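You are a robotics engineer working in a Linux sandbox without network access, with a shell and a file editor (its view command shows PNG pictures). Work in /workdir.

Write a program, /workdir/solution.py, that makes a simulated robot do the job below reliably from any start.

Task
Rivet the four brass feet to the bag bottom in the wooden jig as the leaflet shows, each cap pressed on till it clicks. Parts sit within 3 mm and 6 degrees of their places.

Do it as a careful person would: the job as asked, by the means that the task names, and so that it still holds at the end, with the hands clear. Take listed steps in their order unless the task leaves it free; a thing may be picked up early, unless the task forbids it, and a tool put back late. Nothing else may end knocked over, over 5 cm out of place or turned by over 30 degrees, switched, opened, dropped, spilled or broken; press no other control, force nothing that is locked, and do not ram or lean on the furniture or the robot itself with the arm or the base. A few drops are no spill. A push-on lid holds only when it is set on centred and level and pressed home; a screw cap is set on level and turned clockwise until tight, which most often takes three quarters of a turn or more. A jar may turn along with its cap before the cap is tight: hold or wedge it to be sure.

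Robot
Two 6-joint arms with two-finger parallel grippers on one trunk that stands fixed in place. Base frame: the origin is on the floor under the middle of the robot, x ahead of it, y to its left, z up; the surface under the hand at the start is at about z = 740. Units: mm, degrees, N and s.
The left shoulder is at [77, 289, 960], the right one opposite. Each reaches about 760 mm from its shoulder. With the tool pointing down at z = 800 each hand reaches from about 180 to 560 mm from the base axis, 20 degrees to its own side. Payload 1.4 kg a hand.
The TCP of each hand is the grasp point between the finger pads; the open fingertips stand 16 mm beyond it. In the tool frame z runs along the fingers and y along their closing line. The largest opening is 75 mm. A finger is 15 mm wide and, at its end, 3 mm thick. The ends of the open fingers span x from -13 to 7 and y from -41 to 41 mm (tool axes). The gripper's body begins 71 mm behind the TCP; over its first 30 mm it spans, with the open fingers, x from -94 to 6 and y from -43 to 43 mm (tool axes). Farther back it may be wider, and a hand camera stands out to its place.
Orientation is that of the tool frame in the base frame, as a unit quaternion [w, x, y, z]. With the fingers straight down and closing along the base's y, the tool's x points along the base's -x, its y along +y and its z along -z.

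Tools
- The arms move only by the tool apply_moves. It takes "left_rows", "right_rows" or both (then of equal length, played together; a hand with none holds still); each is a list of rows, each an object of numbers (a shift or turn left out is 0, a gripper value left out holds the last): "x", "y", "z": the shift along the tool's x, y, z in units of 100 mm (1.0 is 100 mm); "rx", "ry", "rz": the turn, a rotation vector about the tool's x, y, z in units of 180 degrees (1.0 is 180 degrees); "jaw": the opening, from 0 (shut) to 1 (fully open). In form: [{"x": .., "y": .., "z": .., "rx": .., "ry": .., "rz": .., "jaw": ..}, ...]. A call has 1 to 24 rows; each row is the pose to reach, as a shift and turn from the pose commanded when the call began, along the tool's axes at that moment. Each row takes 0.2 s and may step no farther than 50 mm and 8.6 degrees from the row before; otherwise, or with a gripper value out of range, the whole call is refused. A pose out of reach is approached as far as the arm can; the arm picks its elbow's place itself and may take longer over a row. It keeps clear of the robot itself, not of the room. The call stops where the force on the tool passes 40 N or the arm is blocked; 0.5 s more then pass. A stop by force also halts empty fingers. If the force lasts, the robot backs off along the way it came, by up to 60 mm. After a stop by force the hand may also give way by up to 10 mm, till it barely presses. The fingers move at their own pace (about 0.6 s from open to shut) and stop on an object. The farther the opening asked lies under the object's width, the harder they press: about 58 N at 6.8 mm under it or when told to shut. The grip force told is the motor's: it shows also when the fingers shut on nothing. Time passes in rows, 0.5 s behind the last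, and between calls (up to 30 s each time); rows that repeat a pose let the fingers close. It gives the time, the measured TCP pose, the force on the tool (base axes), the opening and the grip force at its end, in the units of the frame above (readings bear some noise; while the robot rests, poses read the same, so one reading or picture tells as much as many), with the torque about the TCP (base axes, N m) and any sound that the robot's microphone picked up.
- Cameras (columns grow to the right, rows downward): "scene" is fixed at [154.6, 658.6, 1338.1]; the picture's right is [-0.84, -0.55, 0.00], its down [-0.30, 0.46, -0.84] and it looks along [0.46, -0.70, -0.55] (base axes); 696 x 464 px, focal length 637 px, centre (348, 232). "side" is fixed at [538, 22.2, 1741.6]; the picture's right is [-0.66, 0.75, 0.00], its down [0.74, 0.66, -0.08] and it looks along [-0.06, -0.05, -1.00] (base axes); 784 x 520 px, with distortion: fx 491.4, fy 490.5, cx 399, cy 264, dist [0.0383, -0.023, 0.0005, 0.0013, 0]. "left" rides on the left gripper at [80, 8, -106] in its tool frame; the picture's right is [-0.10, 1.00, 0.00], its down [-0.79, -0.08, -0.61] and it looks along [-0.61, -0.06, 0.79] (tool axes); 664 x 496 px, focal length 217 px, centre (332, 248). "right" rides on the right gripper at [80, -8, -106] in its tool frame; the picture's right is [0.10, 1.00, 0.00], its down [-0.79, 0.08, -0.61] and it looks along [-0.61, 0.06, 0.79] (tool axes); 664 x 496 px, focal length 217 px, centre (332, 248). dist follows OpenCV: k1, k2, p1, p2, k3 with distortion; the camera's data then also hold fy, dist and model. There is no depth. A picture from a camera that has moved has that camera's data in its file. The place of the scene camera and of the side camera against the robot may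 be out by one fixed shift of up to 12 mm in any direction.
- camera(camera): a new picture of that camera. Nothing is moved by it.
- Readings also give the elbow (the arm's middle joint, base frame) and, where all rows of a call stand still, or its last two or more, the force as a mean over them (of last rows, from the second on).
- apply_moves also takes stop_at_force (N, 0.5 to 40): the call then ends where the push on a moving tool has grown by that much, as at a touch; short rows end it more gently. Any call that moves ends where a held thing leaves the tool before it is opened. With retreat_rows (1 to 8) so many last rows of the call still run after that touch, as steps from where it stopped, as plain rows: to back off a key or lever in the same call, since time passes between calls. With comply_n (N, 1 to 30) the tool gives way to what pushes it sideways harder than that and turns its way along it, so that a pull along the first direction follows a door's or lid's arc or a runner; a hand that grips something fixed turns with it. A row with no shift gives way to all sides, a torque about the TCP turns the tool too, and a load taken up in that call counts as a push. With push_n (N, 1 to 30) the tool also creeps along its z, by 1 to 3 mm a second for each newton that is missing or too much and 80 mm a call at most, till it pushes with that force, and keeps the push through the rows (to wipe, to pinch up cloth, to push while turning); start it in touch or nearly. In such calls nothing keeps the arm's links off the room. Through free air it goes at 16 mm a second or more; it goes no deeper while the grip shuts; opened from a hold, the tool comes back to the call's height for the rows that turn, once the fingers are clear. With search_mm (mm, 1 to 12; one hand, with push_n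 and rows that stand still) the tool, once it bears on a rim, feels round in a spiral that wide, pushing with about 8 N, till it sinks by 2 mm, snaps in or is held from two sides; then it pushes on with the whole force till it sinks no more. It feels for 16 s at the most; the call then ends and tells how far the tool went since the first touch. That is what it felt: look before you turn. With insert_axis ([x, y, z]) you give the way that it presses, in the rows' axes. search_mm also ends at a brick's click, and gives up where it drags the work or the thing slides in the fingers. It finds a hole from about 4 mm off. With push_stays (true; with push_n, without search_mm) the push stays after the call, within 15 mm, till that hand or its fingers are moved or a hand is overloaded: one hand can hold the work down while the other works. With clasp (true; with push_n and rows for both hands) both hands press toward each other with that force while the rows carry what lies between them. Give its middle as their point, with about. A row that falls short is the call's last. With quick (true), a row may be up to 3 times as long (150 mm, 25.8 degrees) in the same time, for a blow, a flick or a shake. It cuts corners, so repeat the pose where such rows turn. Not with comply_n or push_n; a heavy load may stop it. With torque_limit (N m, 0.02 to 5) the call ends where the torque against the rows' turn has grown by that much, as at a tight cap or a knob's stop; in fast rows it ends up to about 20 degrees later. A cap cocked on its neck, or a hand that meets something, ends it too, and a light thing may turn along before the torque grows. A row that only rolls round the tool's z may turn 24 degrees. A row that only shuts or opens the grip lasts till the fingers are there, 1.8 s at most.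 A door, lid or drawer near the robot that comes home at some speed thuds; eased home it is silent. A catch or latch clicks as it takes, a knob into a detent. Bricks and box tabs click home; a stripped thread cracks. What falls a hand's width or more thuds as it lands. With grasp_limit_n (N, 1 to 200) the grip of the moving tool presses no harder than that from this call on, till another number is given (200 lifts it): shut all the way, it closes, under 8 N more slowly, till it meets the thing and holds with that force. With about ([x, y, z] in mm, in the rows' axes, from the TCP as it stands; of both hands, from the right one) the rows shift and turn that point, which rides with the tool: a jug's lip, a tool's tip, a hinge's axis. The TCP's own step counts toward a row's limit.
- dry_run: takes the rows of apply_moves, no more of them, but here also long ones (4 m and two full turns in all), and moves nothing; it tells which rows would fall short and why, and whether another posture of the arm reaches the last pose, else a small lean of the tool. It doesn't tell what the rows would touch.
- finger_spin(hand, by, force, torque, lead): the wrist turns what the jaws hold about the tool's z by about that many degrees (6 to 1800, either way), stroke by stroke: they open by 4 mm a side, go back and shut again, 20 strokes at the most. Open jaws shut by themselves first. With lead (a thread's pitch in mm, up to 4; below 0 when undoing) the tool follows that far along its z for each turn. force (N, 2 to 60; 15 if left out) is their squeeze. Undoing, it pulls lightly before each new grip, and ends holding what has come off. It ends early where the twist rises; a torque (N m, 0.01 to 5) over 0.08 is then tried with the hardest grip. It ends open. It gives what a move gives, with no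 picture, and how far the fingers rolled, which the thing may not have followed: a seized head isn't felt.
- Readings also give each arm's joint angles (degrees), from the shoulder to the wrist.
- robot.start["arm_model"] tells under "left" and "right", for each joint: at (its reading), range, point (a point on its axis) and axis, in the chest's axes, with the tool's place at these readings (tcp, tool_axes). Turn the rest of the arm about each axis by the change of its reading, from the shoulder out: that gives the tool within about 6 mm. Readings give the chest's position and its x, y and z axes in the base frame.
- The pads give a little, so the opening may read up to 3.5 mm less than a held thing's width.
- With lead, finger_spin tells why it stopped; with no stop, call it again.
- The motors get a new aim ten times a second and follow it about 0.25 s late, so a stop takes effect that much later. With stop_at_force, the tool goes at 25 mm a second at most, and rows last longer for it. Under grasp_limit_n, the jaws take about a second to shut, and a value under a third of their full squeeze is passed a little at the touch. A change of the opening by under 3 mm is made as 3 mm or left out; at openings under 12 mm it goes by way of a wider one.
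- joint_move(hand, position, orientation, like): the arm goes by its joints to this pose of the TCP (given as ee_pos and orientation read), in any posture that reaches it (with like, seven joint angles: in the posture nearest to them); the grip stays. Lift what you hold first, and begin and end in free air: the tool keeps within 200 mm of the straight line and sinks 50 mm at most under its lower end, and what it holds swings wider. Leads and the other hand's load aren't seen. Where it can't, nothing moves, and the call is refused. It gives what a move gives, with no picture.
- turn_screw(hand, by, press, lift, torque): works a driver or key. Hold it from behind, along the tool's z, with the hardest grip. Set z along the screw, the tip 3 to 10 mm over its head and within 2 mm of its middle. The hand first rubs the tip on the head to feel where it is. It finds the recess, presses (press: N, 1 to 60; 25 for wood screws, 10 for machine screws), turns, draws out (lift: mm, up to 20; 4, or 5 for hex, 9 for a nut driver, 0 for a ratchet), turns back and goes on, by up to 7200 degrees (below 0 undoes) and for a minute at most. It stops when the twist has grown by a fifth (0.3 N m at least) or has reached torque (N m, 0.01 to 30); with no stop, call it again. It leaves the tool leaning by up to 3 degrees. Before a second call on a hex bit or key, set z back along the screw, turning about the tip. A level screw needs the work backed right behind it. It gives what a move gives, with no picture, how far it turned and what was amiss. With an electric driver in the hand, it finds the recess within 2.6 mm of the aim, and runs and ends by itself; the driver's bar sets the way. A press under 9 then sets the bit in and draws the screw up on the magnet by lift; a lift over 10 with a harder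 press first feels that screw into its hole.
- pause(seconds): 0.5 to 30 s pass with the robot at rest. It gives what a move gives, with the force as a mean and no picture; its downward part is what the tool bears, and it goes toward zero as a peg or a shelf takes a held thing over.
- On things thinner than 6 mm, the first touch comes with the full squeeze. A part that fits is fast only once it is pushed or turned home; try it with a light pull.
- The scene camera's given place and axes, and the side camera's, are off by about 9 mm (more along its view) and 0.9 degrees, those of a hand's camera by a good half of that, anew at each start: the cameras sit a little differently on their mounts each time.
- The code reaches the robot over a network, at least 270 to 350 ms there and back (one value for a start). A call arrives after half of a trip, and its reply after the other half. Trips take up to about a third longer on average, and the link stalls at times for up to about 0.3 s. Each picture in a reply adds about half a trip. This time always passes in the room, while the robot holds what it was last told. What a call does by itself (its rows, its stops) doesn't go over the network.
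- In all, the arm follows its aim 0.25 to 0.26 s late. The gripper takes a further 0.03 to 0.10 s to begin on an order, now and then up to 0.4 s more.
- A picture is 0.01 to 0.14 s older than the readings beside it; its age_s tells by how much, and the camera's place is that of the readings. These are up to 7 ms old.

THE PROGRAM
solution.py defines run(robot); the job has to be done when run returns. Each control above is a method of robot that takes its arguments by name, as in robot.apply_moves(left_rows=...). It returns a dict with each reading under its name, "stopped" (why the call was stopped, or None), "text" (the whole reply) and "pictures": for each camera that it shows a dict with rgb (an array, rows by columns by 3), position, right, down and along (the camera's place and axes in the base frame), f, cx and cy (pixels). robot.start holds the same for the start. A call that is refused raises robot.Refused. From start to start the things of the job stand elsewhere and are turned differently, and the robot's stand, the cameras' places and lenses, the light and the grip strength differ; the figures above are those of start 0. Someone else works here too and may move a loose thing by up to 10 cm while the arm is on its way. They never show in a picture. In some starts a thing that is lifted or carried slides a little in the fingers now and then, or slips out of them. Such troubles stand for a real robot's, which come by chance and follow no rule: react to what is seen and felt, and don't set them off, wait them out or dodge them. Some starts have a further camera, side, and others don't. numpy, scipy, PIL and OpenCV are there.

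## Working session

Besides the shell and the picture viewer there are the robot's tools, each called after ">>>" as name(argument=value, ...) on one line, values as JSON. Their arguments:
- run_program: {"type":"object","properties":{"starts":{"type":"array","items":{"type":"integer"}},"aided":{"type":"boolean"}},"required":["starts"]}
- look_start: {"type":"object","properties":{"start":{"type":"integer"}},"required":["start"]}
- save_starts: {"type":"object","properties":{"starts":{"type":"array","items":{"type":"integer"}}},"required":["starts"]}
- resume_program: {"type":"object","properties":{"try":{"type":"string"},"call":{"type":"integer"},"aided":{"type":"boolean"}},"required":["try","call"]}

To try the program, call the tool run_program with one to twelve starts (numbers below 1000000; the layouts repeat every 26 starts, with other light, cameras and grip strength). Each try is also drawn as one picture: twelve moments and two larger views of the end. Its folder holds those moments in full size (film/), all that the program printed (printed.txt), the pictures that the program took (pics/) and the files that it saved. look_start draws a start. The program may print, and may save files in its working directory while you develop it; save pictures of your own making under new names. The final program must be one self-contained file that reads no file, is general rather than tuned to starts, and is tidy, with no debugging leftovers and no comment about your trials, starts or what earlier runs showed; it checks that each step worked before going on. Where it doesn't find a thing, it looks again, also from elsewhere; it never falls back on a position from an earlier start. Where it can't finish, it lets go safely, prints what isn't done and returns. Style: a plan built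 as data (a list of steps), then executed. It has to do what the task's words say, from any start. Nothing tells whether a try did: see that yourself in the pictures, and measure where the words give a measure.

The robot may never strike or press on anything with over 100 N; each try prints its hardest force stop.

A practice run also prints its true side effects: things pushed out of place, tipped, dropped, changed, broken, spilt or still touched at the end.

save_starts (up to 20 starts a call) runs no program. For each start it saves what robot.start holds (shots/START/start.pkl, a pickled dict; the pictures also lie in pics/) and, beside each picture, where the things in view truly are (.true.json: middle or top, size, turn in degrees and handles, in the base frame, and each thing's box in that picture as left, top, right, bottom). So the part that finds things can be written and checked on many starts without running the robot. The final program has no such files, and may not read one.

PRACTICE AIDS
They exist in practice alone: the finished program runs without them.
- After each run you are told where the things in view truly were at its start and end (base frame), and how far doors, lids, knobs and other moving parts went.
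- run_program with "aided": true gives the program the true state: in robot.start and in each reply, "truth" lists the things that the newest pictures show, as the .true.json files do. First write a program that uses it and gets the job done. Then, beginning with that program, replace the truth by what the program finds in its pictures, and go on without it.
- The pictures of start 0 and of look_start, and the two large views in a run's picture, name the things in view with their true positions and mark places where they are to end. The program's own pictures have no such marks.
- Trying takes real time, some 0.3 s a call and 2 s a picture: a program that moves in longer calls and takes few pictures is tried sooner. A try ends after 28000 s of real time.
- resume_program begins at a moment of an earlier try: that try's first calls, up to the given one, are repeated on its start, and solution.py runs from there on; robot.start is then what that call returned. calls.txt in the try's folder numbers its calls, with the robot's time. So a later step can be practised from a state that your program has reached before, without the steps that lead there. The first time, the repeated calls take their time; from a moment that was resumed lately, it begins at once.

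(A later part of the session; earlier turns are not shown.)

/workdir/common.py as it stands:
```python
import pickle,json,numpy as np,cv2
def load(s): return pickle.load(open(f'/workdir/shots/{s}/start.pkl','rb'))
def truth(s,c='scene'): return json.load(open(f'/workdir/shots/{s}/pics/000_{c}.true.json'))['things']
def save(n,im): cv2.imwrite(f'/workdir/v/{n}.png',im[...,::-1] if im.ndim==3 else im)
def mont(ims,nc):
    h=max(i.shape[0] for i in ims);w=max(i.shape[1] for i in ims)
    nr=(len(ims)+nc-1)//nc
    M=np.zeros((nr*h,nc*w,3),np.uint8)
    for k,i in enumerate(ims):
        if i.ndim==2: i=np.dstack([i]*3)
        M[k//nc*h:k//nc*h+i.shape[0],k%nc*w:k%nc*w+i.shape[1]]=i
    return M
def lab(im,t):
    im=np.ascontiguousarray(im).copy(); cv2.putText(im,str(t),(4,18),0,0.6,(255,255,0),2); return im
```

View /workdir/v/a.png

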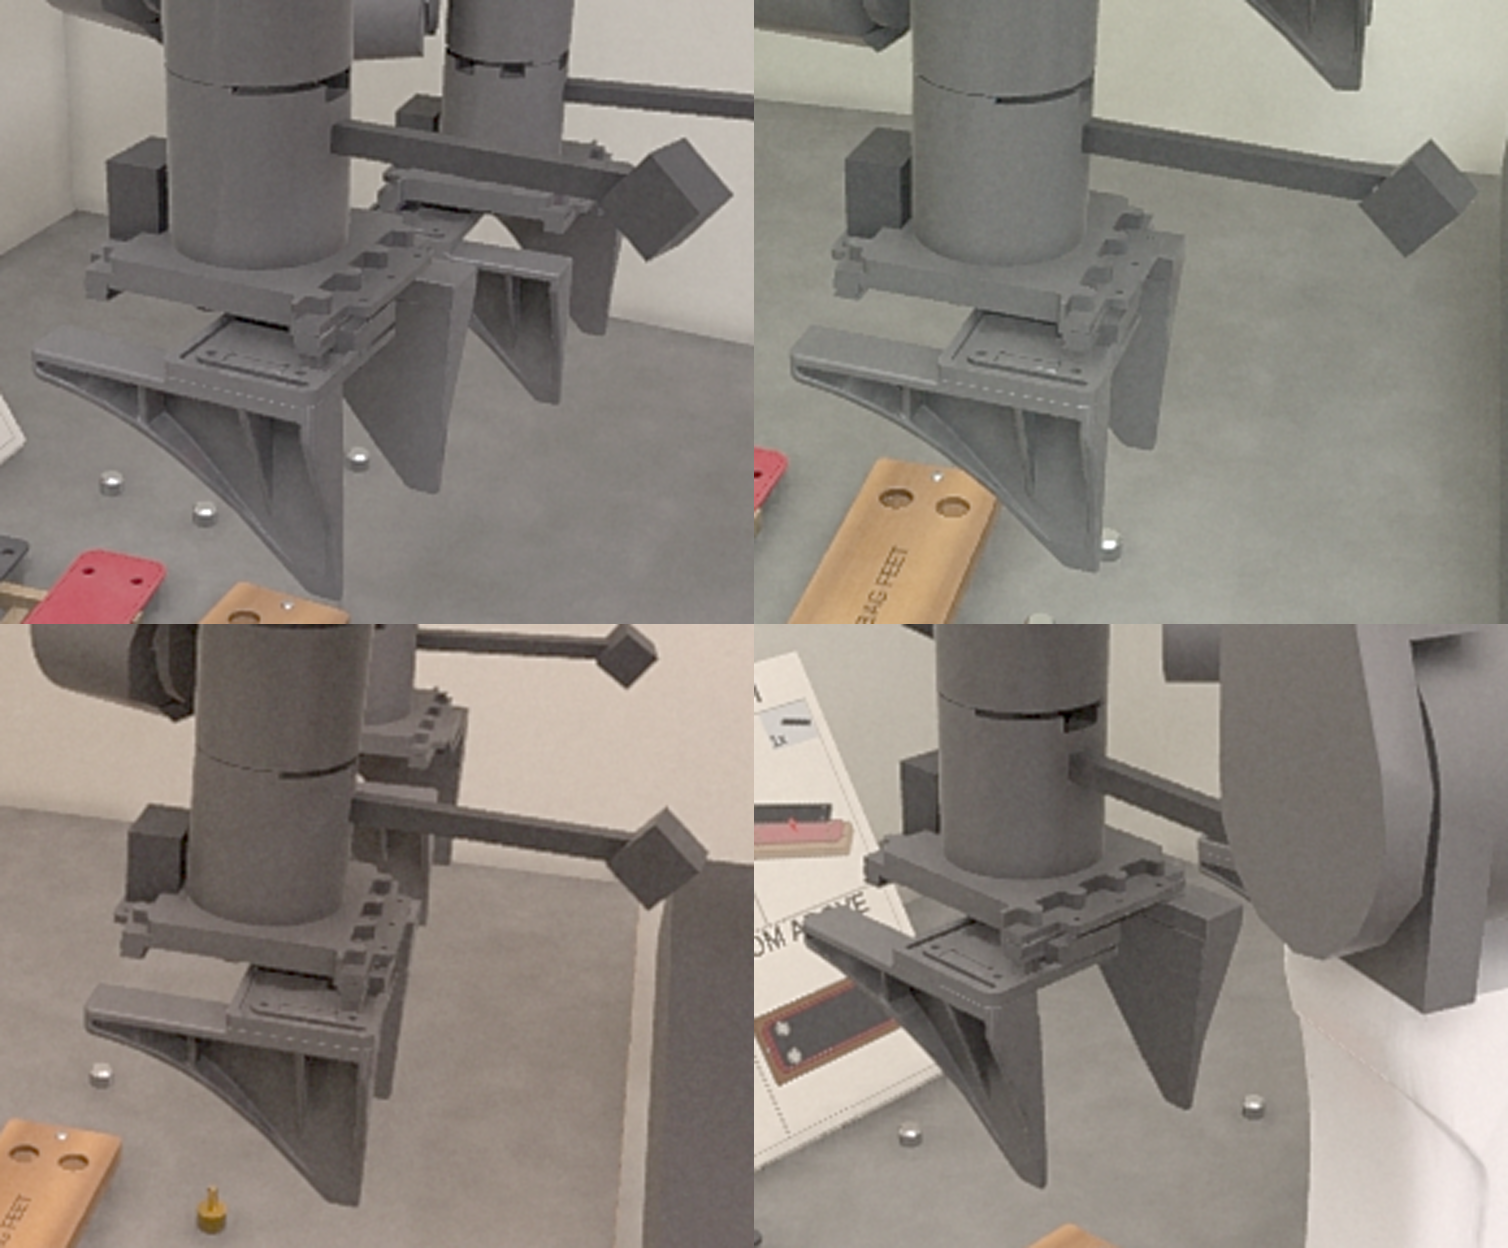

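```bash
cd /workdir; mkdir -p src; cat > src/kin.py <<'E'
import math
import numpy as np
from scipy.spatial.transform import Rotation

UP = np.array([0.0, 0.0, 1.0])
SIDE = {"left": 1.0, "right": -1.0}
SHOULDER_Z, SHOULDER_OUT, UPPER_ARM, FOREARM, FOREARM_BEND, WRIST = 960.0, 20.0, 264.0, 252.23, 13.76, 74.0
WRIST_TO_TCP = np.array([44.0, 0.0, 166.3])
JOINT_LOW = np.array([-148.0, -88.0, 2.0, -88.0, 2.0, -118.0])
JOINT_HIGH = np.array([173.0, 118.0, 175.0, 88.0, 178.0, 118.0])


def unit(v):
    v = np.asarray(v, float)
    return v / np.linalg.norm(v)


def rot(axis, degrees):
    return Rotation.from_rotvec(unit(axis) * math.radians(degrees)).as_matrix()


def rotvec(R):
    return np.degrees(Rotation.from_matrix(R).as_rotvec())


def from_rotvec(v):
    return Rotation.from_rotvec(np.radians(v)).as_matrix()


def heading(degrees):
    return np.array([math.cos(math.radians(degrees)), math.sin(math.radians(degrees)), 0.0])


def arm_base(hand):
    return np.array([60.0, 300.0 * SIDE[hand], SHOULDER_Z])


def arm_points(hand, q):
    """Shoulder, elbow, the two wrist points, the TCP and the tool's axes at joint angles q."""
    s = SIDE[hand]
    out = heading(-s * q[0])
    across = np.array([-out[1], out[0], 0.0])

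    def link(angle):
        return math.sin(math.radians(angle)) * out + math.cos(math.radians(angle)) * UP

    shoulder = arm_base(hand) + SHOULDER_OUT * out
    elbow = shoulder + UPPER_ARM * link(q[1])
    wrist = elbow + FOREARM * link(q[1] + q[2] - FOREARM_BEND)
    along, swing = link(q[1] + q[2] + q[3]), link(q[1] + q[2] + q[3] - 90.0)
    R = rot(s * swing, q[4] - 90.0) @ np.column_stack([-swing, across, along]) @ rot(UP, -s * q[5])
    knuckle = wrist + WRIST * along
    return shoulder, elbow, wrist, knuckle, knuckle + R @ WRIST_TO_TCP, R


def forward(hand, q):
    return arm_points(hand, q)[4:]


def inverse(hand, p, R):
    """Joint angles for a TCP pose (elbow up), or None where it is out of reach."""
    s = SIDE[hand]
    v = p - R @ WRIST_TO_TCP - arm_base(hand)
    azimuth = math.degrees(math.atan2(v[1], v[0]))
    out = heading(azimuth)
    across = np.array([-out[1], out[0], 0.0])
    z = R[:, 2]
    pitch = math.atan2(z @ out, z[2]) % (2 * math.pi)
    r = v @ out - SHOULDER_OUT - WRIST * math.sin(pitch)
    h = v[2] - WRIST * math.cos(pitch)
    c = (r * r + h * h - UPPER_ARM ** 2 - FOREARM ** 2) / (2 * UPPER_ARM * FOREARM)
    if abs(c) > 1:
        return None
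    bend = math.acos(c)
    q1 = math.degrees(math.atan2(r, h) - math.atan2(FOREARM * math.sin(bend), UPPER_ARM + FOREARM * c))
    q2 = math.degrees(bend) + FOREARM_BEND
    q4 = 90.0 + s * math.degrees(math.asin(np.clip(z @ across, -1, 1)))
    swing = -math.cos(pitch) * out + math.sin(pitch) * UP
    q5 = -s * math.degrees(math.atan2(swing @ R[:, 1], -swing @ R[:, 0]))
    return np.array([-s * azimuth, q1, q2, math.degrees(pitch) - q1 - q2, q4, q5])


def tool_axes(yaw, lean=0.0, roll=0.0):
    """Tool looking along the heading yaw, its tip leant ahead by lean and to the left by roll."""
    return rot(UP, yaw) @ rot([1, 0, 0], roll) @ rot([0, 1, 0], -lean) @ np.diag([-1.0, 1.0, -1.0])
E
python3 -c "
from common import *
exec(open('src/kin.py').read())
np.set_printoptions(precision=2,suppress=True,linewidth=200)
for i in [0,4]:
  s=load(i)
  for h in SIDE:
    q=np.delete(s['arm_model'][h]['at'],2);p,R=forward(h,q)
    w=s[h+'_orientation'];R2=Rotation.from_quat(w[1:]+w[:1]).as_matrix()
    print(p-s[h+'_ee_pos'],rotvec(R.T@R2),inverse(h,p,R)-q)
for h in SIDE:
  q=np.array([20,30,80,40,60,-70.]);print(inverse(h,*forward(h,q)))
print(tool_axes(0,30))
"
cat > src/probe1.py <<'E'
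import pickle
LOG=[]
class A:
    def __init__(s,robot,hand):
        s.r=robot;s.h=hand;s.take(robot.start);s.cp,s.cR=s.p.copy(),s.R.copy();s.jaw=1.0
    def take(s,o):
        s.o=o;s.p=np.array(o[s.h+'_ee_pos']);w=o[s.h+'_orientation'];s.R=Rotation.from_quat(w[1:]+w[:1]).as_matrix();s.q=np.delete(o[s.h+'_joint angles'],2)
    def go(s,p,R,jaw=None,step=25,hold=1,tag='',**kw):
        p=np.array(p,float)
        if jaw is not None:s.jaw=jaw
        d=s.cR.T@(p-s.cp);v=rotvec(s.cR.T@R)
        n=int(max(1,np.ceil(np.linalg.norm(d)/step),np.ceil(np.linalg.norm(v)/7)))
        rows=[dict(zip(['x','y','z','rx','ry','rz','jaw'],map(float,[*(d*min(k,n)/n/100),*(v*min(k,n)/n/180),s.jaw]))) for k in range(1,n+1+hold)]
        o=s.r.apply_moves(**{s.h+'_rows':rows},**kw);s.take(o);s.cp,s.cR=p,R
        qc=inverse(s.h,p,R)
        print(tag,s.h,'t',o['t'],'cmd',p,'err',s.p-p,rotvec(s.R@R.T),'dq',None if qc is None else s.q-qc,'F',o[s.h+'_ft_force'],'w',o[s.h+'_grip_width'],o['stopped'],list(o['pictures']))
        LOG.append((tag,s.h,p,R,o))
        return o
    def pic(s,c=None,tag=''):
        o=s.r.camera(camera=c or s.h);LOG.append((tag,c or s.h,s.cp,s.cR,o));return o
np.set_printoptions(precision=1,suppress=True,linewidth=200)
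E
cat src/kin.py src/probe1.py > solution.py; cat >> solution.py <<'E'
def run(robot):
    L=A(robot,'left');Rr=A(robot,'right')
    o=L.go([440,140,860],tool_axes(-10,15),tag='a');print(o['text']);print(o.keys())
    o=L.pic();print(o['text']);print(o.keys())
    L.go([520,150,810],tool_axes(-10,25),tag='b');L.pic()
    for d in [1,2,3,4,6,8,6,4,2,0,-2,-4]:
        L.go([520+d,150,810],tool_axes(-10,25),tag='x')
    for d in [1,2,3,4,6,8,6,4,2,0,-2,-4]:
        L.go([516,150+d,810],tool_axes(-10,25),tag='y')
    L.pic()
    L.go([540,100,820],tool_axes(-90,15),tag='c');L.pic()
    L.go([520,100,800],tool_axes(-90,0),tag='c',jaw=0);L.pic()
    L.go([400,250,900],tool_axes(0,0),tag='d',jaw=1);L.pic('scene')
    pickle.dump(LOG,open('log.pkl','wb'))
E
```

```text
[ 0.08 -0.13 -0.02] [-0.01  0.01 -0.04] [-0. -0.  0. -0.  0. -0.]
[ 0.08 -0.02 -0.04] [0.02 0.02 0.04] [-0. -0.  0. -0.  0. -0.]
[ 0.19 -0.12 -0.  ] [ 0.03  0.04 -0.  ] [ 0.  0.  0. -0.  0.  0.]
[-0.48 -0.2  -0.08] [0.04 0.07 0.  ] [-0. -0.  0. -0.  0. -0.]
[ 20.  30.  80.  40.  60. -70.]
[ 20.  30.  80.  40.  60. -70.]
[[-0.87  0.    0.5 ]
 [ 0.    1.    0.  ]
 [-0.5   0.   -0.87]]
```

>>> run_program(starts=[0], aided=true)

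```text
start 0: the program ran to its end; ended at 48 s after 35 calls; force stops 0; side effects: none; picture: runs/003_start0/film.png
truly, at the start (base frame, mm): red bottom panel middle [615.0, 68.0, 755.0], turned -97.0 degrees; bottom stiffener middle [701.0, 57.0, 756.0], turned -97.0 degrees; brass bag foot middle [396.0, 170.0, 754.0], turned -100.0 degrees; brass bag foot middle [680.0, 262.0, 754.0], turned 159.0 degrees; brass bag foot middle [433.0, -18.0, 754.0], turned 15.0 degrees; brass bag foot middle [519.0, 200.0, 754.0], turned 34.0 degrees; rivet cap middle [339.0, -3.0, 746.0], turned -67.0 degrees; rivet cap middle [567.0, -191.0, 746.0], turned -108.0 degrees; rivet cap middle [503.0, -270.0, 746.0], turned -178.0 degrees; rivet cap middle [439.0, 118.0, 746.0], turned -165.0 degrees; black cord lock plunger middle [510.0, 387.0, 763.0], turned -90.0 degrees; panel rest middle [659.0, 62.0, 747.0], turned -97.0 degrees; teal cord lock plunger middle [570.0, 387.0, 763.0], turned -90.0 degrees; cord lock spring middle [510.0, 443.0, 755.0], turned -90.0 degrees
truly, at the end (base frame, mm): red bottom panel middle [615.0, 68.0, 755.0], turned -97.0 degrees; bottom stiffener middle [701.0, 57.0, 756.0], turned -97.0 degrees; brass bag foot middle [396.0, 170.0, 754.0], turned -100.0 degrees; brass bag foot middle [680.0, 262.0, 754.0], turned 159.0 degrees; brass bag foot middle [433.0, -18.0, 754.0], turned 15.0 degrees; brass bag foot middle [519.0, 200.0, 754.0], turned 34.0 degrees; rivet cap middle [339.0, -3.0, 746.0], turned -67.0 degrees; rivet cap middle [567.0, -191.0, 746.0], turned -108.0 degrees; rivet cap middle [503.0, -270.0, 746.0], turned -178.0 degrees; rivet cap middle [439.0, 118.0, 746.0], turned -165.0 degrees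; black cord lock plunger middle [510.0, 387.0, 763.0], turned -90.0 degrees; teal cord lock plunger middle [570.0, 387.0, 763.0], turned -90.0 degrees; cord lock spring middle [510.0, 443.0, 755.0], turned -90.0 degrees; spring block middle [570.0, 415.0, 746.0], turned -90.0 degrees; cord lock spring middle [570.0, 443.0, 755.0], turned -90.0 degrees; red cord lock plunger middle [630.0, 387.0, 763.0], turned -90.0 degrees
3 cmd [520. 150. 810.] err [-0.7  0.3 -2.4] [0.4 0.5 0.1] dq [ 0.1  0.5 -0.6  0.7  0.2  0.1] F [1.3, -0.2, -1.0] w 75.0 None []
x left t 19.6 cmd [518. 150. 810.] err [-0.6  0.4 -2.2] [0.4 0.6 0.1] dq [ 0.   0.6 -0.7  0.8  0.1  0. ] F [-0.3, -0.7, 0.0] w 75.0 None []
x left t 20.9 cmd [516. 150. 810.] err [-0.6  0.8 -2.5] [0.4 0.6 0.1] dq [-0.1  0.6 -0.6  0.6  0.1 -0.1] F [0.8, -1.0, -0.2] w 75.0 None []
y left t 22.1 cmd [516. 151. 810.] err [-0.4  0.2 -2.5] [0.4 0.6 0.1] dq [ 0.1  0.6 -0.7  0.7  0.2  0.1] F [0.2, 0.3, -1.0] w 75.0 None []
y left t 23.4 cmd [516. 152. 810.] err [-0.3 -0.1 -2.4] [0.4 0.5 0.1] dq [ 0.1  0.6 -0.6  0.6  0.2  0.2] F [0.8, -0.5, -0.3] w 75.0 None []
y left t 24.7 cmd [516. 153. 810.] err [-0.3 -0.7 -2.7] [0.4 0.5 0.1] dq [ 0.2  0.7 -0.6  0.6  0.3  0.2] F [1.2, 0.1, 0.1] w 75.0 None []
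y left t 26.0 cmd [516. 154. 810.] err [-0.3 -1.6 -2.6] [0.3 0.4 0.2] dq [ 0.2  0.7 -0.7  0.7  0.3  0.3] F [1.0, -0.3, 0.3] w 75.0 None []
y left t 27.2 cmd [516. 156. 810.] err [-0.1 -0.7 -2.9] [0.3 0.4 0.2] dq [ 0.2  0.8 -0.7  0.6  0.4  0.3] F [0.8, -0.2, -1.1] w 75.0 None []
y left t 28.6 cmd [516. 158. 810.] err [-0.7 -0.1 -2.7] [0.3 0.5 0.2] dq [ 0.1  0.6 -0.6  0.6  0.3  0.2] F [0.6, 0.2, -0.2] w 75.0 None []
y left t 29.9 cmd [516. 156. 810.] err [-1.2  0.5 -2.7] [0.4 0.5 0.1] dq [ 0.1  0.5 -0.3  0.5  0.2  0.1] F [0.2, 0.0, 0.0] w 75.0 None []
y left t 31.1 cmd [516. 154. 810.] err [-1.   1.6 -2.3] [0.4 0.5 0.1] dq [-0.1  0.3 -0.2  0.5  0.1 -0. ] F [-0.1, -0.1, -0.1] w 75.0 None []
y left t 32.5 cmd [516. 152. 810.] err [-0.5  0.9 -1.1] [0.1 0.3 0. ] dq [-0.   0.2 -0.3  0.3  0.1 -0. ] F [0.2, -0.5, 1.3] w 75.0 None []
y left t 33.8 cmd [516. 150. 810.] err [0.2 0.9 0. ] [-0.   0.2  0. ] dq [-0.1  0.1 -0.3  0.3  0.  -0.1] F [-1.3, 0.5, -0.4] w 75.0 None []
y left t 35.1 cmd [516. 148. 810.] err [0.7 1.2 0.6] [-0. -0.  0.] dq [-0.2 -0.1 -0.1  0.2 -0.1 -0.1] F [-1.1, -0.1, -0.2] w 75.0 None []
y left t 36.4 cmd [516. 146. 810.] err [0.5 1.2 1. ] [-0.1 -0.  -0. ] dq [-0.2 -0.1 -0.1  0.1 -0.2 -0.2] F [-0.3, 0.0, 0.4] w 75.0 None []
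c left t 40.5 cmd [540. 100. 820.] err [-0.5  2.1 -1.8] [0.  0.  0.3] dq [-0.2 -0.5  1.3 -0.8  0.   0.1] F [4.4, -1.3, -0.7] w 75.0 None []
c left t 42.7 cmd [520. 100. 800.] err [ 1.5 -0.5  2.4] [-0.2 -0.2 -0.3] dq [-0.  -0.  -0.5  0.3 -0.1 -0.3] F [-2.3, 1.5, 1.2] w 0.0 None []
d left t 47.0 cmd [400. 250. 900.] err [ 0.7  0.  -2.1] [ 0.1  0.  -0.3] dq [ 0.1  0.2  0.1 -0.3  0.1 -0.2] F [0.2, 0.0, 1.7] w 75.0 None []
```

```bash
cd /workdir; ls runs/003_start0 runs/003_start0/pics; head -c 3500 runs/003_start0/printed.txt; head -5 runs/003_start0/calls.txt | cut -c1-300; python3 -c "
from common import *
L=pickle.load(open('runs/003_start0/log.pkl','rb'))
ims=[o['pictures'][h]['rgb'] for t,h,p,R,o in L if o['pictures']]
save('a',mont(ims,3))
"
```

```text
runs/003_start0:
calls.txt
film
film.png
log.pkl
pics
printed.txt
solution.py

runs/003_start0/pics:
000_left.json
000_left.png
000_right.json
000_right.png
000_scene.json
000_scene.png
000_side.json
000_side.png
002_left.json
002_left.png
004_left.json
004_left.png
036_left.json
036_left.png
038_left.json
038_left.png
041_left.json
041_left.png
043_scene.json
043_scene.png
a left t 2.4 cmd [440. 140. 860.] err [-0.3 -1.9  2.7] [-0.1 -0.1  0. ] dq [ 0.2 -0.3 -0.3  0.4  0.   0.3] F [-2.3, 0.2, -0.9] w 75.0 None []
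t: 2.4
left_ee_pos: [439.7, 138.1, 862.7]
left_orientation: [0.131, 0.086, 0.988, -0.012]
left_ft_force: [-2.3, 0.2, -0.9]
left_moment: [-0.01, -0.02, 0.02]
left_grip_width: 75.0
left_grip_force: 0.1
left_joint angles: [23.1, 30.5, 0.0, 92.0, 42.7, 93.3, 12.7]
left_elbow: [202.0, 239.9, 1186.9]
right_ee_pos: [348.3, -185.9, 957.6]
right_orientation: [-0.001, 0.001, 1.0, 0.001]
right_ft_force: [-0.3, 0.5, 0.1]
right_moment: [0.0, -0.01, 0.0]
right_grip_width: 75.0
right_grip_force: 0.1
right_joint angles: [18.9, 17.6, 0.0, 89.4, 73.1, 89.8, 19.0]
right_elbow: [154.0, -267.9, 1211.9]
left joints allow a turn about the tool's z of: [130.0, -110.0]
chest position: [-0.1, 0.1, 959.9]
chest axes: [[1.0, 0.0, 0.0], [0.0, 1.0, 0.0], [0.0, 0.0, 1.0]]
dict_keys(['stopped', 'text', 't', 'left_ee_pos', 'left_orientation', 'left_ft_force', 'left_moment', 'left_grip_width', 'left_grip_force', 'left_joint angles', 'left_elbow', 'right_ee_pos', 'right_orientation', 'right_ft_force', 'right_moment', 'right_grip_width', 'right_grip_force', 'right_joint angles', 'right_elbow', "left joints allow a turn about the tool's z of", 'chest position', 'chest axes', 'truth', 'pictures'])
taken
dict_keys(['stopped', 'text', 'taken', 'truth', 'pictures'])
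b left t 4.8 cmd [520. 150. 810.] err [-0.1  0.   0.8] [0.2 0.2 0.2] dq [ 0.1  0.1 -0.4  0.5  0.2  0.2] F [-0.5, 0.3, -0.2] w 75.0 None []
x left t 6.7 cmd [521. 150. 810.] err [-1.   0.   0.8] [0.2 0.2 0.2] dq [ 0.1 -0.1 -0.1  0.4  0.2  0.2] F [-0.2, 0.0, 0.2] w 75.0 None []
x left t 8.0 cmd [522. 150. 810.] err [ 0.8 -0.8  1.5] [ 0.1 -0.   0.1] dq [ 0.2  0.1 -0.5  0.5  0.2  0.3] F [-1.6, 0.2, 1.1] w 75.0 None []
x left t 9.3 cmd [523. 150. 810.] err [ 0.6 -1.   1.2] [ 0.1 -0.   0.1] dq [ 0.1  0.  -0.3  0.3  0.2  0.3] F [-1.0, 1.0, -0.9] w 75.0 None []
x left t 10.6 cmd [524. 150. 810.] err [ 0.2 -1.2  1.7] [ 0.1 -0.   0.1] dq [ 0.2 -0.1 -0.3  0.4  0.2  0.3] F [-0.4, 1.0, -0.5] w 75.0 None []
x left t 11.9 cmd [526. 150. 810.] err [-0.6 -1.   1.5] [ 0.1 -0.   0.1] dq [ 0.2 -0.2 -0.   0.2  0.3  0.3] F [-1.1, -0.1, 1.0] w 75.0 None []
x left t 13.2 cmd [528. 150. 810.] err [ 0.3 -2.2  2.3] [ 0.1 -0.2  0.1] dq [ 0.3 -0.1 -0.2  0.3  0.3  0.4] F [-1.4, 0.0, -0.5] w 75.0 None []
x left t 14.5 cmd [526. 150. 810.] err [ 1.8 -2.   2.1] [ 0.1 -0.   0.1] dq [ 0.2  0.2 -0.8  0.6  0.3  0.3] F [-0.2, 0.1, 0.7] w 75.0 None []
x left t 15.7 cmd [524. 150. 810.] err [-0.5 -0.6 -1.7] [0.2 0.5 0.2] dq [ 0.2  0.5 -0.7  0.8  0.2  0.2] F [0.9, -0.2, 0.3] w 75.0 None []
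x left t 17.0 cmd [522. 150. 810.] err [-0.8  0.  -2.5] [0.4 0.6 0.1] dq [ 0.1  0.6 -0.6  0.7  0.2  0.2] F [0.5, -0.2, 0.2] w 75.0 None []
x left t 18.3 cmd [520. 150. 810.] err [-0.7  0.3 -2.4] [0.4 0.5 0.1] dq [ 0.1  0.5 -0.6  0.7  0.2  0.1] F [1.3, -0.2, -1.0] w 75.0 None []
x left t 19.6 cmd [518. 150. 810.] err [-0.6  0.4 -2.2] [0.4 0.6 0.1] dq [ 0.   0.6 -0.7  0.8  0.1  0. ] F [-0.3, -0.7, 0.0] w 75.0 None []
x left t 20.9 cmd [516. 150. 810.] err [-0.6  0.8 -2.5] [0.4 0.6 0.1] dq [-0.1  0.6 -0.6  0.6  0.1 -0.1] F [0.8, -1.0, -0.2] w 75.0 None []
y left t 22.1 cmd [516. 151. 810.] err [-0.4  0.2 -2.5] [0.4 0.6 0.1] dq [ 0.1  0.6 -0.7  0.7  0.2  0.1] F [0.2, 0.3, -1.0] w 75.0 None []
y left t 23.4 cmd [516. 152. 810.] err [-0.3 -0.1 -2.4] [0.4 0.5 0.1] dq [ 0.1  0.6 -0.6  0.6  0.2  0.2] F [0.8, -0.5, -0.3] w 75.0 None []
y le1 2.4 s apply_moves
2 2.8 s camera
3 4.8 s apply_moves
4 5.2 s camera
5 6.7 s apply_moves
```

View /workdir/v/a.png

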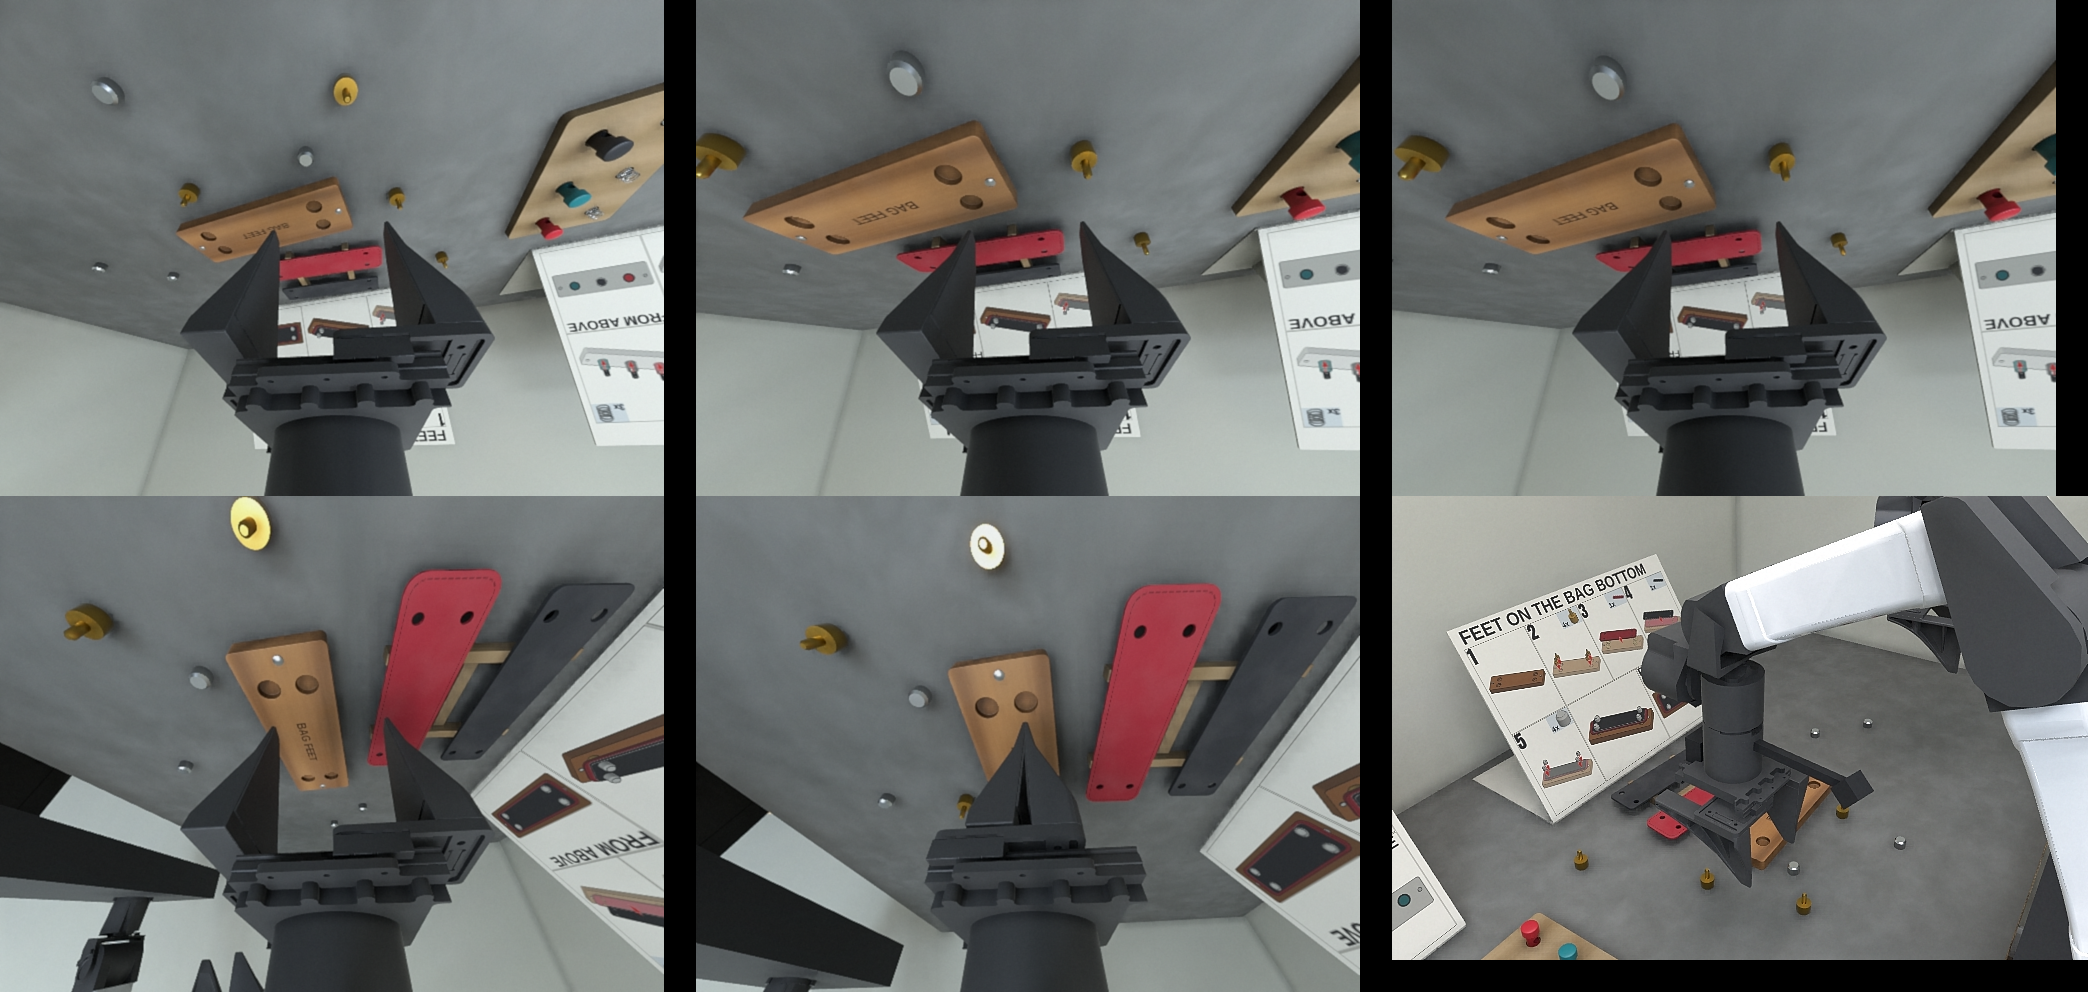

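```bash
cd /workdir; python3 -c "
from common import *
L=pickle.load(open('runs/003_start0/log.pkl','rb'))
ims=[o['pictures'][h]['rgb'] for t,h,p,R,o in L if o['pictures']]
z=lambda im,b,f:cv2.resize(im[b[1]:b[3],b[0]:b[2]],None,fx=f,fy=f,interpolation=cv2.INTER_CUBIC)
save('a',z(ims[3],(40,50,660,320),3.2))
save('b',z(ims[1],(0,50,480,290),4))
"
```

```text
(no output)
```

View /workdir/v/a.png

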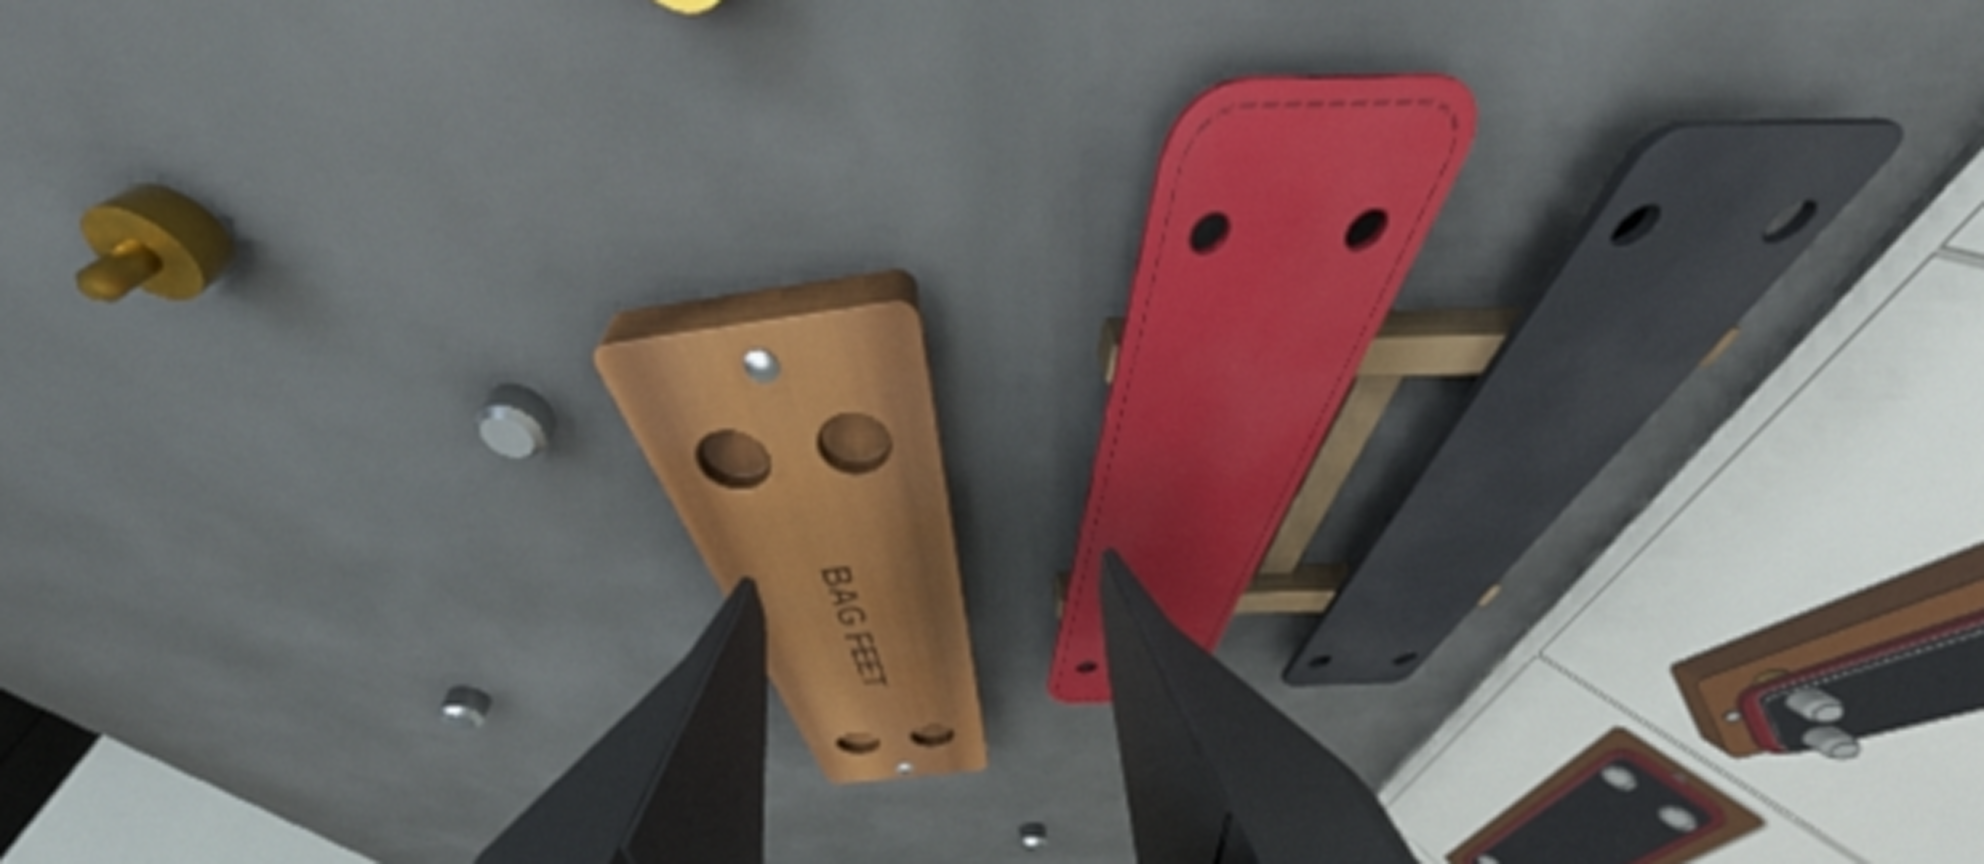

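View /workdir/v/b.png

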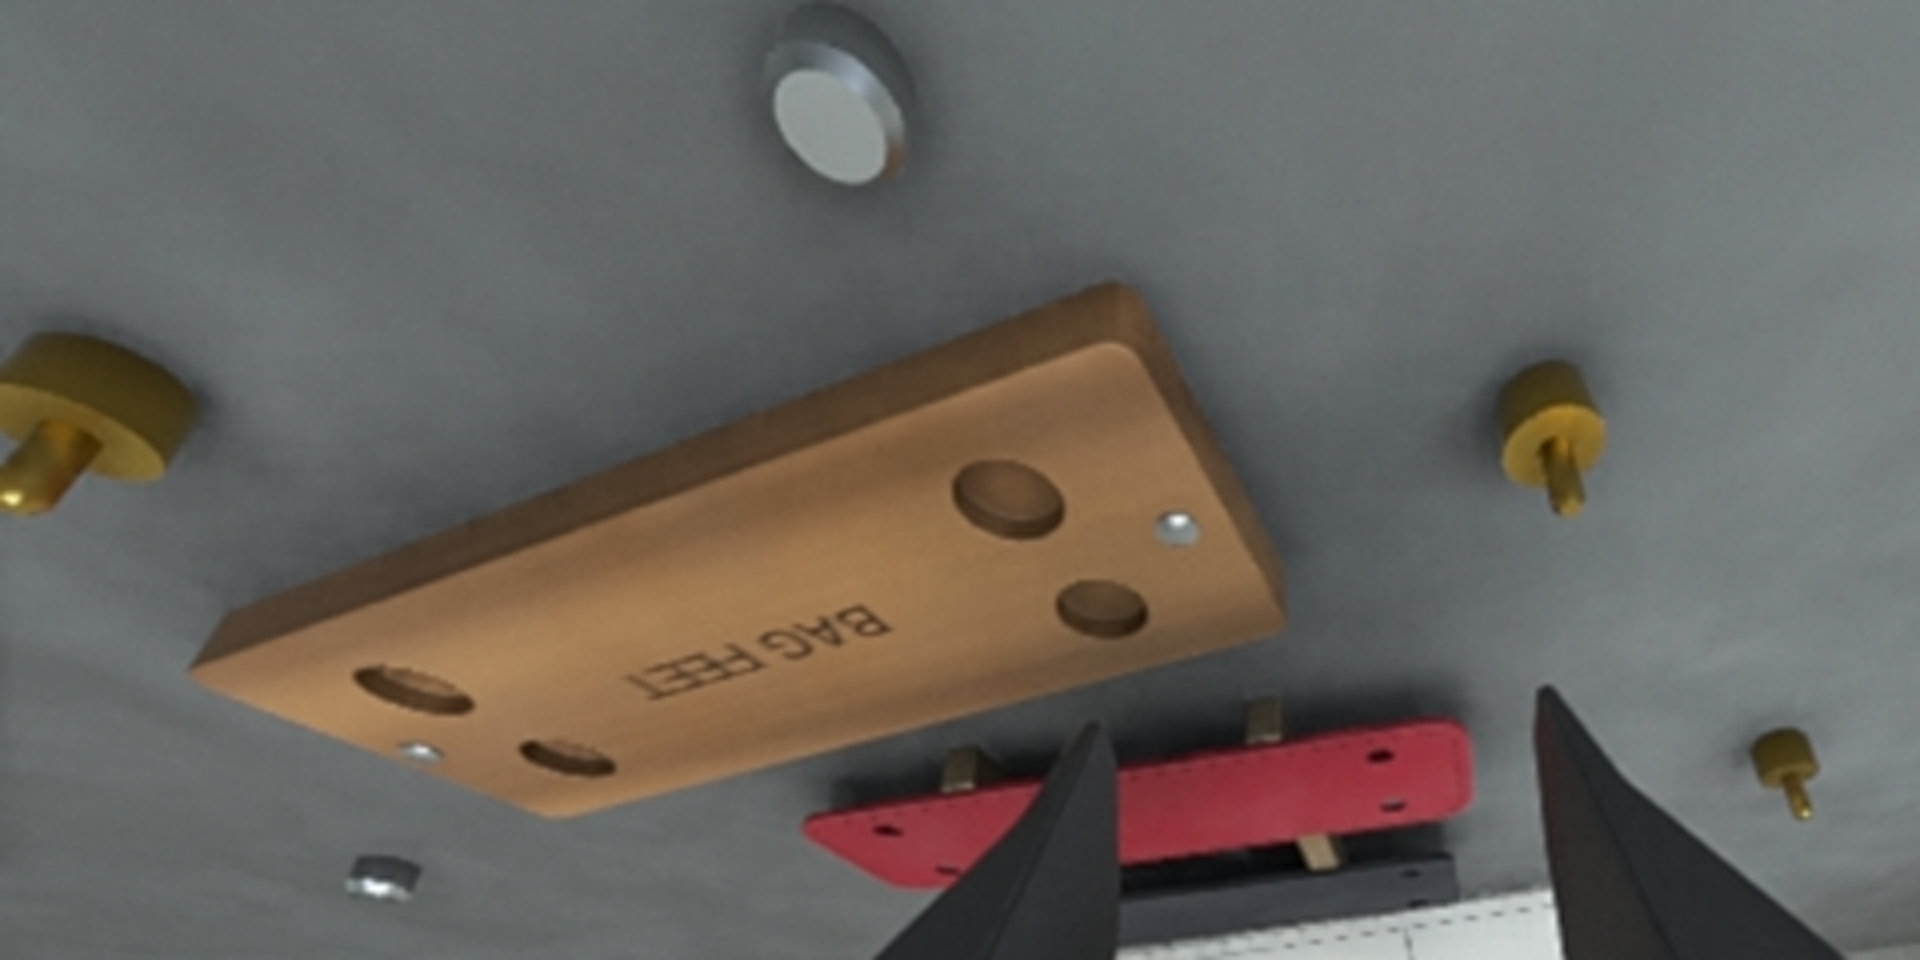

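```bash
cd /workdir; cat > meas.py <<'E'
from common import *
exec(open('src/kin.py').read())
from scipy.optimize import least_squares
np.set_printoptions(precision=2,suppress=True,linewidth=200)
L=pickle.load(open('runs/003_start0/log.pkl','rb'))
P=[o['pictures'][h] for t,h,p,R,o in L if o['pictures']]
def proj(c,X,d=np.zeros(6)):
    R=from_rotvec(d[3:])@np.column_stack([c['right'],c['down'],c['along']]);v=(X-c['position']-d[:3])@R
    return v[:,:2]/v[:,2:]*c['f']+[c['cx']-.5,c['cy']-.5]
a=lambda x,y:((x+.5)/3.2+40-.5,(y+.5)/3.2+50-.5)
b=lambda x,y:((x+.5)/4-.5,(y+.5)/4+50-.5)
def obj(c,yaw,pts): return np.array(c)+np.array(pts,float)@rot(UP,yaw).T
def model(x):
    jx,jy,jz,jyaw,hx,hy,JL,JW=x[:8]
    J=lambda *p:obj([jx,jy,jz],jyaw,[p])[0];Rd=lambda *p:obj([615,68,757],-97,[p])[0];B=lambda *p:obj([701,57,758],-97,[p])[0]
    A=[(J(-hx,-hy,0),a(733,458)),(J(-hx,hy,0),a(854,442)),(J(hx,-hy,0),a(857,742)),(J(hx,hy,0),a(932,735)),
     (Rd(-hx,-hy,0),a(1209,232)),(Rd(-hx,hy,0),a(1367,228)),(Rd(hx,-hy,0),a(1086,667)),
     (B(-hx,-hy,0),a(1635,223)),(B(-hx,hy,0),a(1789,220)),(B(hx,-hy,0),a(1320,661)),(B(hx,hy,0),a(1406,659)),
     ([439,118,752],a(508,436)),([339,-3,752],a(465,710)),([396,170,768],a(98,283)),
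     (J(-JL,-JW,0),a(591,349)),(J(-JL,JW,0),a(917,300)),(J(JL,-JW,0),a(831,783)),(J(JL,JW,0),a(987,768))]
    Bb=[(J(-hx,-hy,0),b(1008,498)),(J(-hx,hy,0),b(1102,608)),(J(hx,-hy,0),b(413,690)),(J(hx,hy,0),b(567,758)),
     (Rd(-hx,-hy,0),b(1380,756)),(Rd(-hx,hy,0),b(1394,805)),(Rd(hx,-hy,0),b(888,830)),(Rd(hx,hy,0),b(949,871)),
     ([439,118,752],b(832,126)),([519,200,768],b(1567,503)),([680,262,768],b(1802,812)),([433,-18,768],b(18,497)),([567,-191,752],b(380,890)),
     (J(-JL,-JW,0),b(1128,335)),(J(-JL,JW,0),b(1290,627)),(J(JL,-JW,0),b(183,672)),(J(JL,JW,0),b(550,821))]
    r=[]
    for c,S,d in [(P[3],A,x[8:14]),(P[1],Bb,x[14:20])]:
        r.append((proj(c,np.array([s[0] for s in S],float),d)-[s[1] for s in S]).ravel())
    return np.concatenate(r)
s=least_squares(model,[510,60,756,-80,75,15,110,35]+[0]*12,loss='soft_l1')
print(s.x,np.abs(s.fun).max(),s.fun.std())
def rect(c,d,cen,yaw,z,w,h,k=6):
    gx,gy=np.meshgrid(np.arange(-w,w,1/k),np.arange(h,-h,-1/k));X=obj([*cen,z],yaw,np.c_[gx.ravel(),gy.ravel(),0*gx.ravel()])
    uv=proj(c,X,d).reshape(*gx.shape,2).astype(np.float32);return cv2.remap(c['rgb'],uv[...,0],uv[...,1],cv2.INTER_CUBIC)
x=s.x
save('a',mont([rect(P[3],x[8:14],x[:2],x[3],x[2],125,45),rect(P[3],x[8:14],[615,68],-97,757,125,45)],1))
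E
python3 meas.py
```

```text
[510.09  29.44 755.99 -90.17  75.34  16.12 109.93  36.8   10.2    5.31   6.46   0.85  -0.55  -2.41  -4.24   7.49   6.01   1.48   0.16  -2.59] 2.120093543982989 0.584805937205153
```

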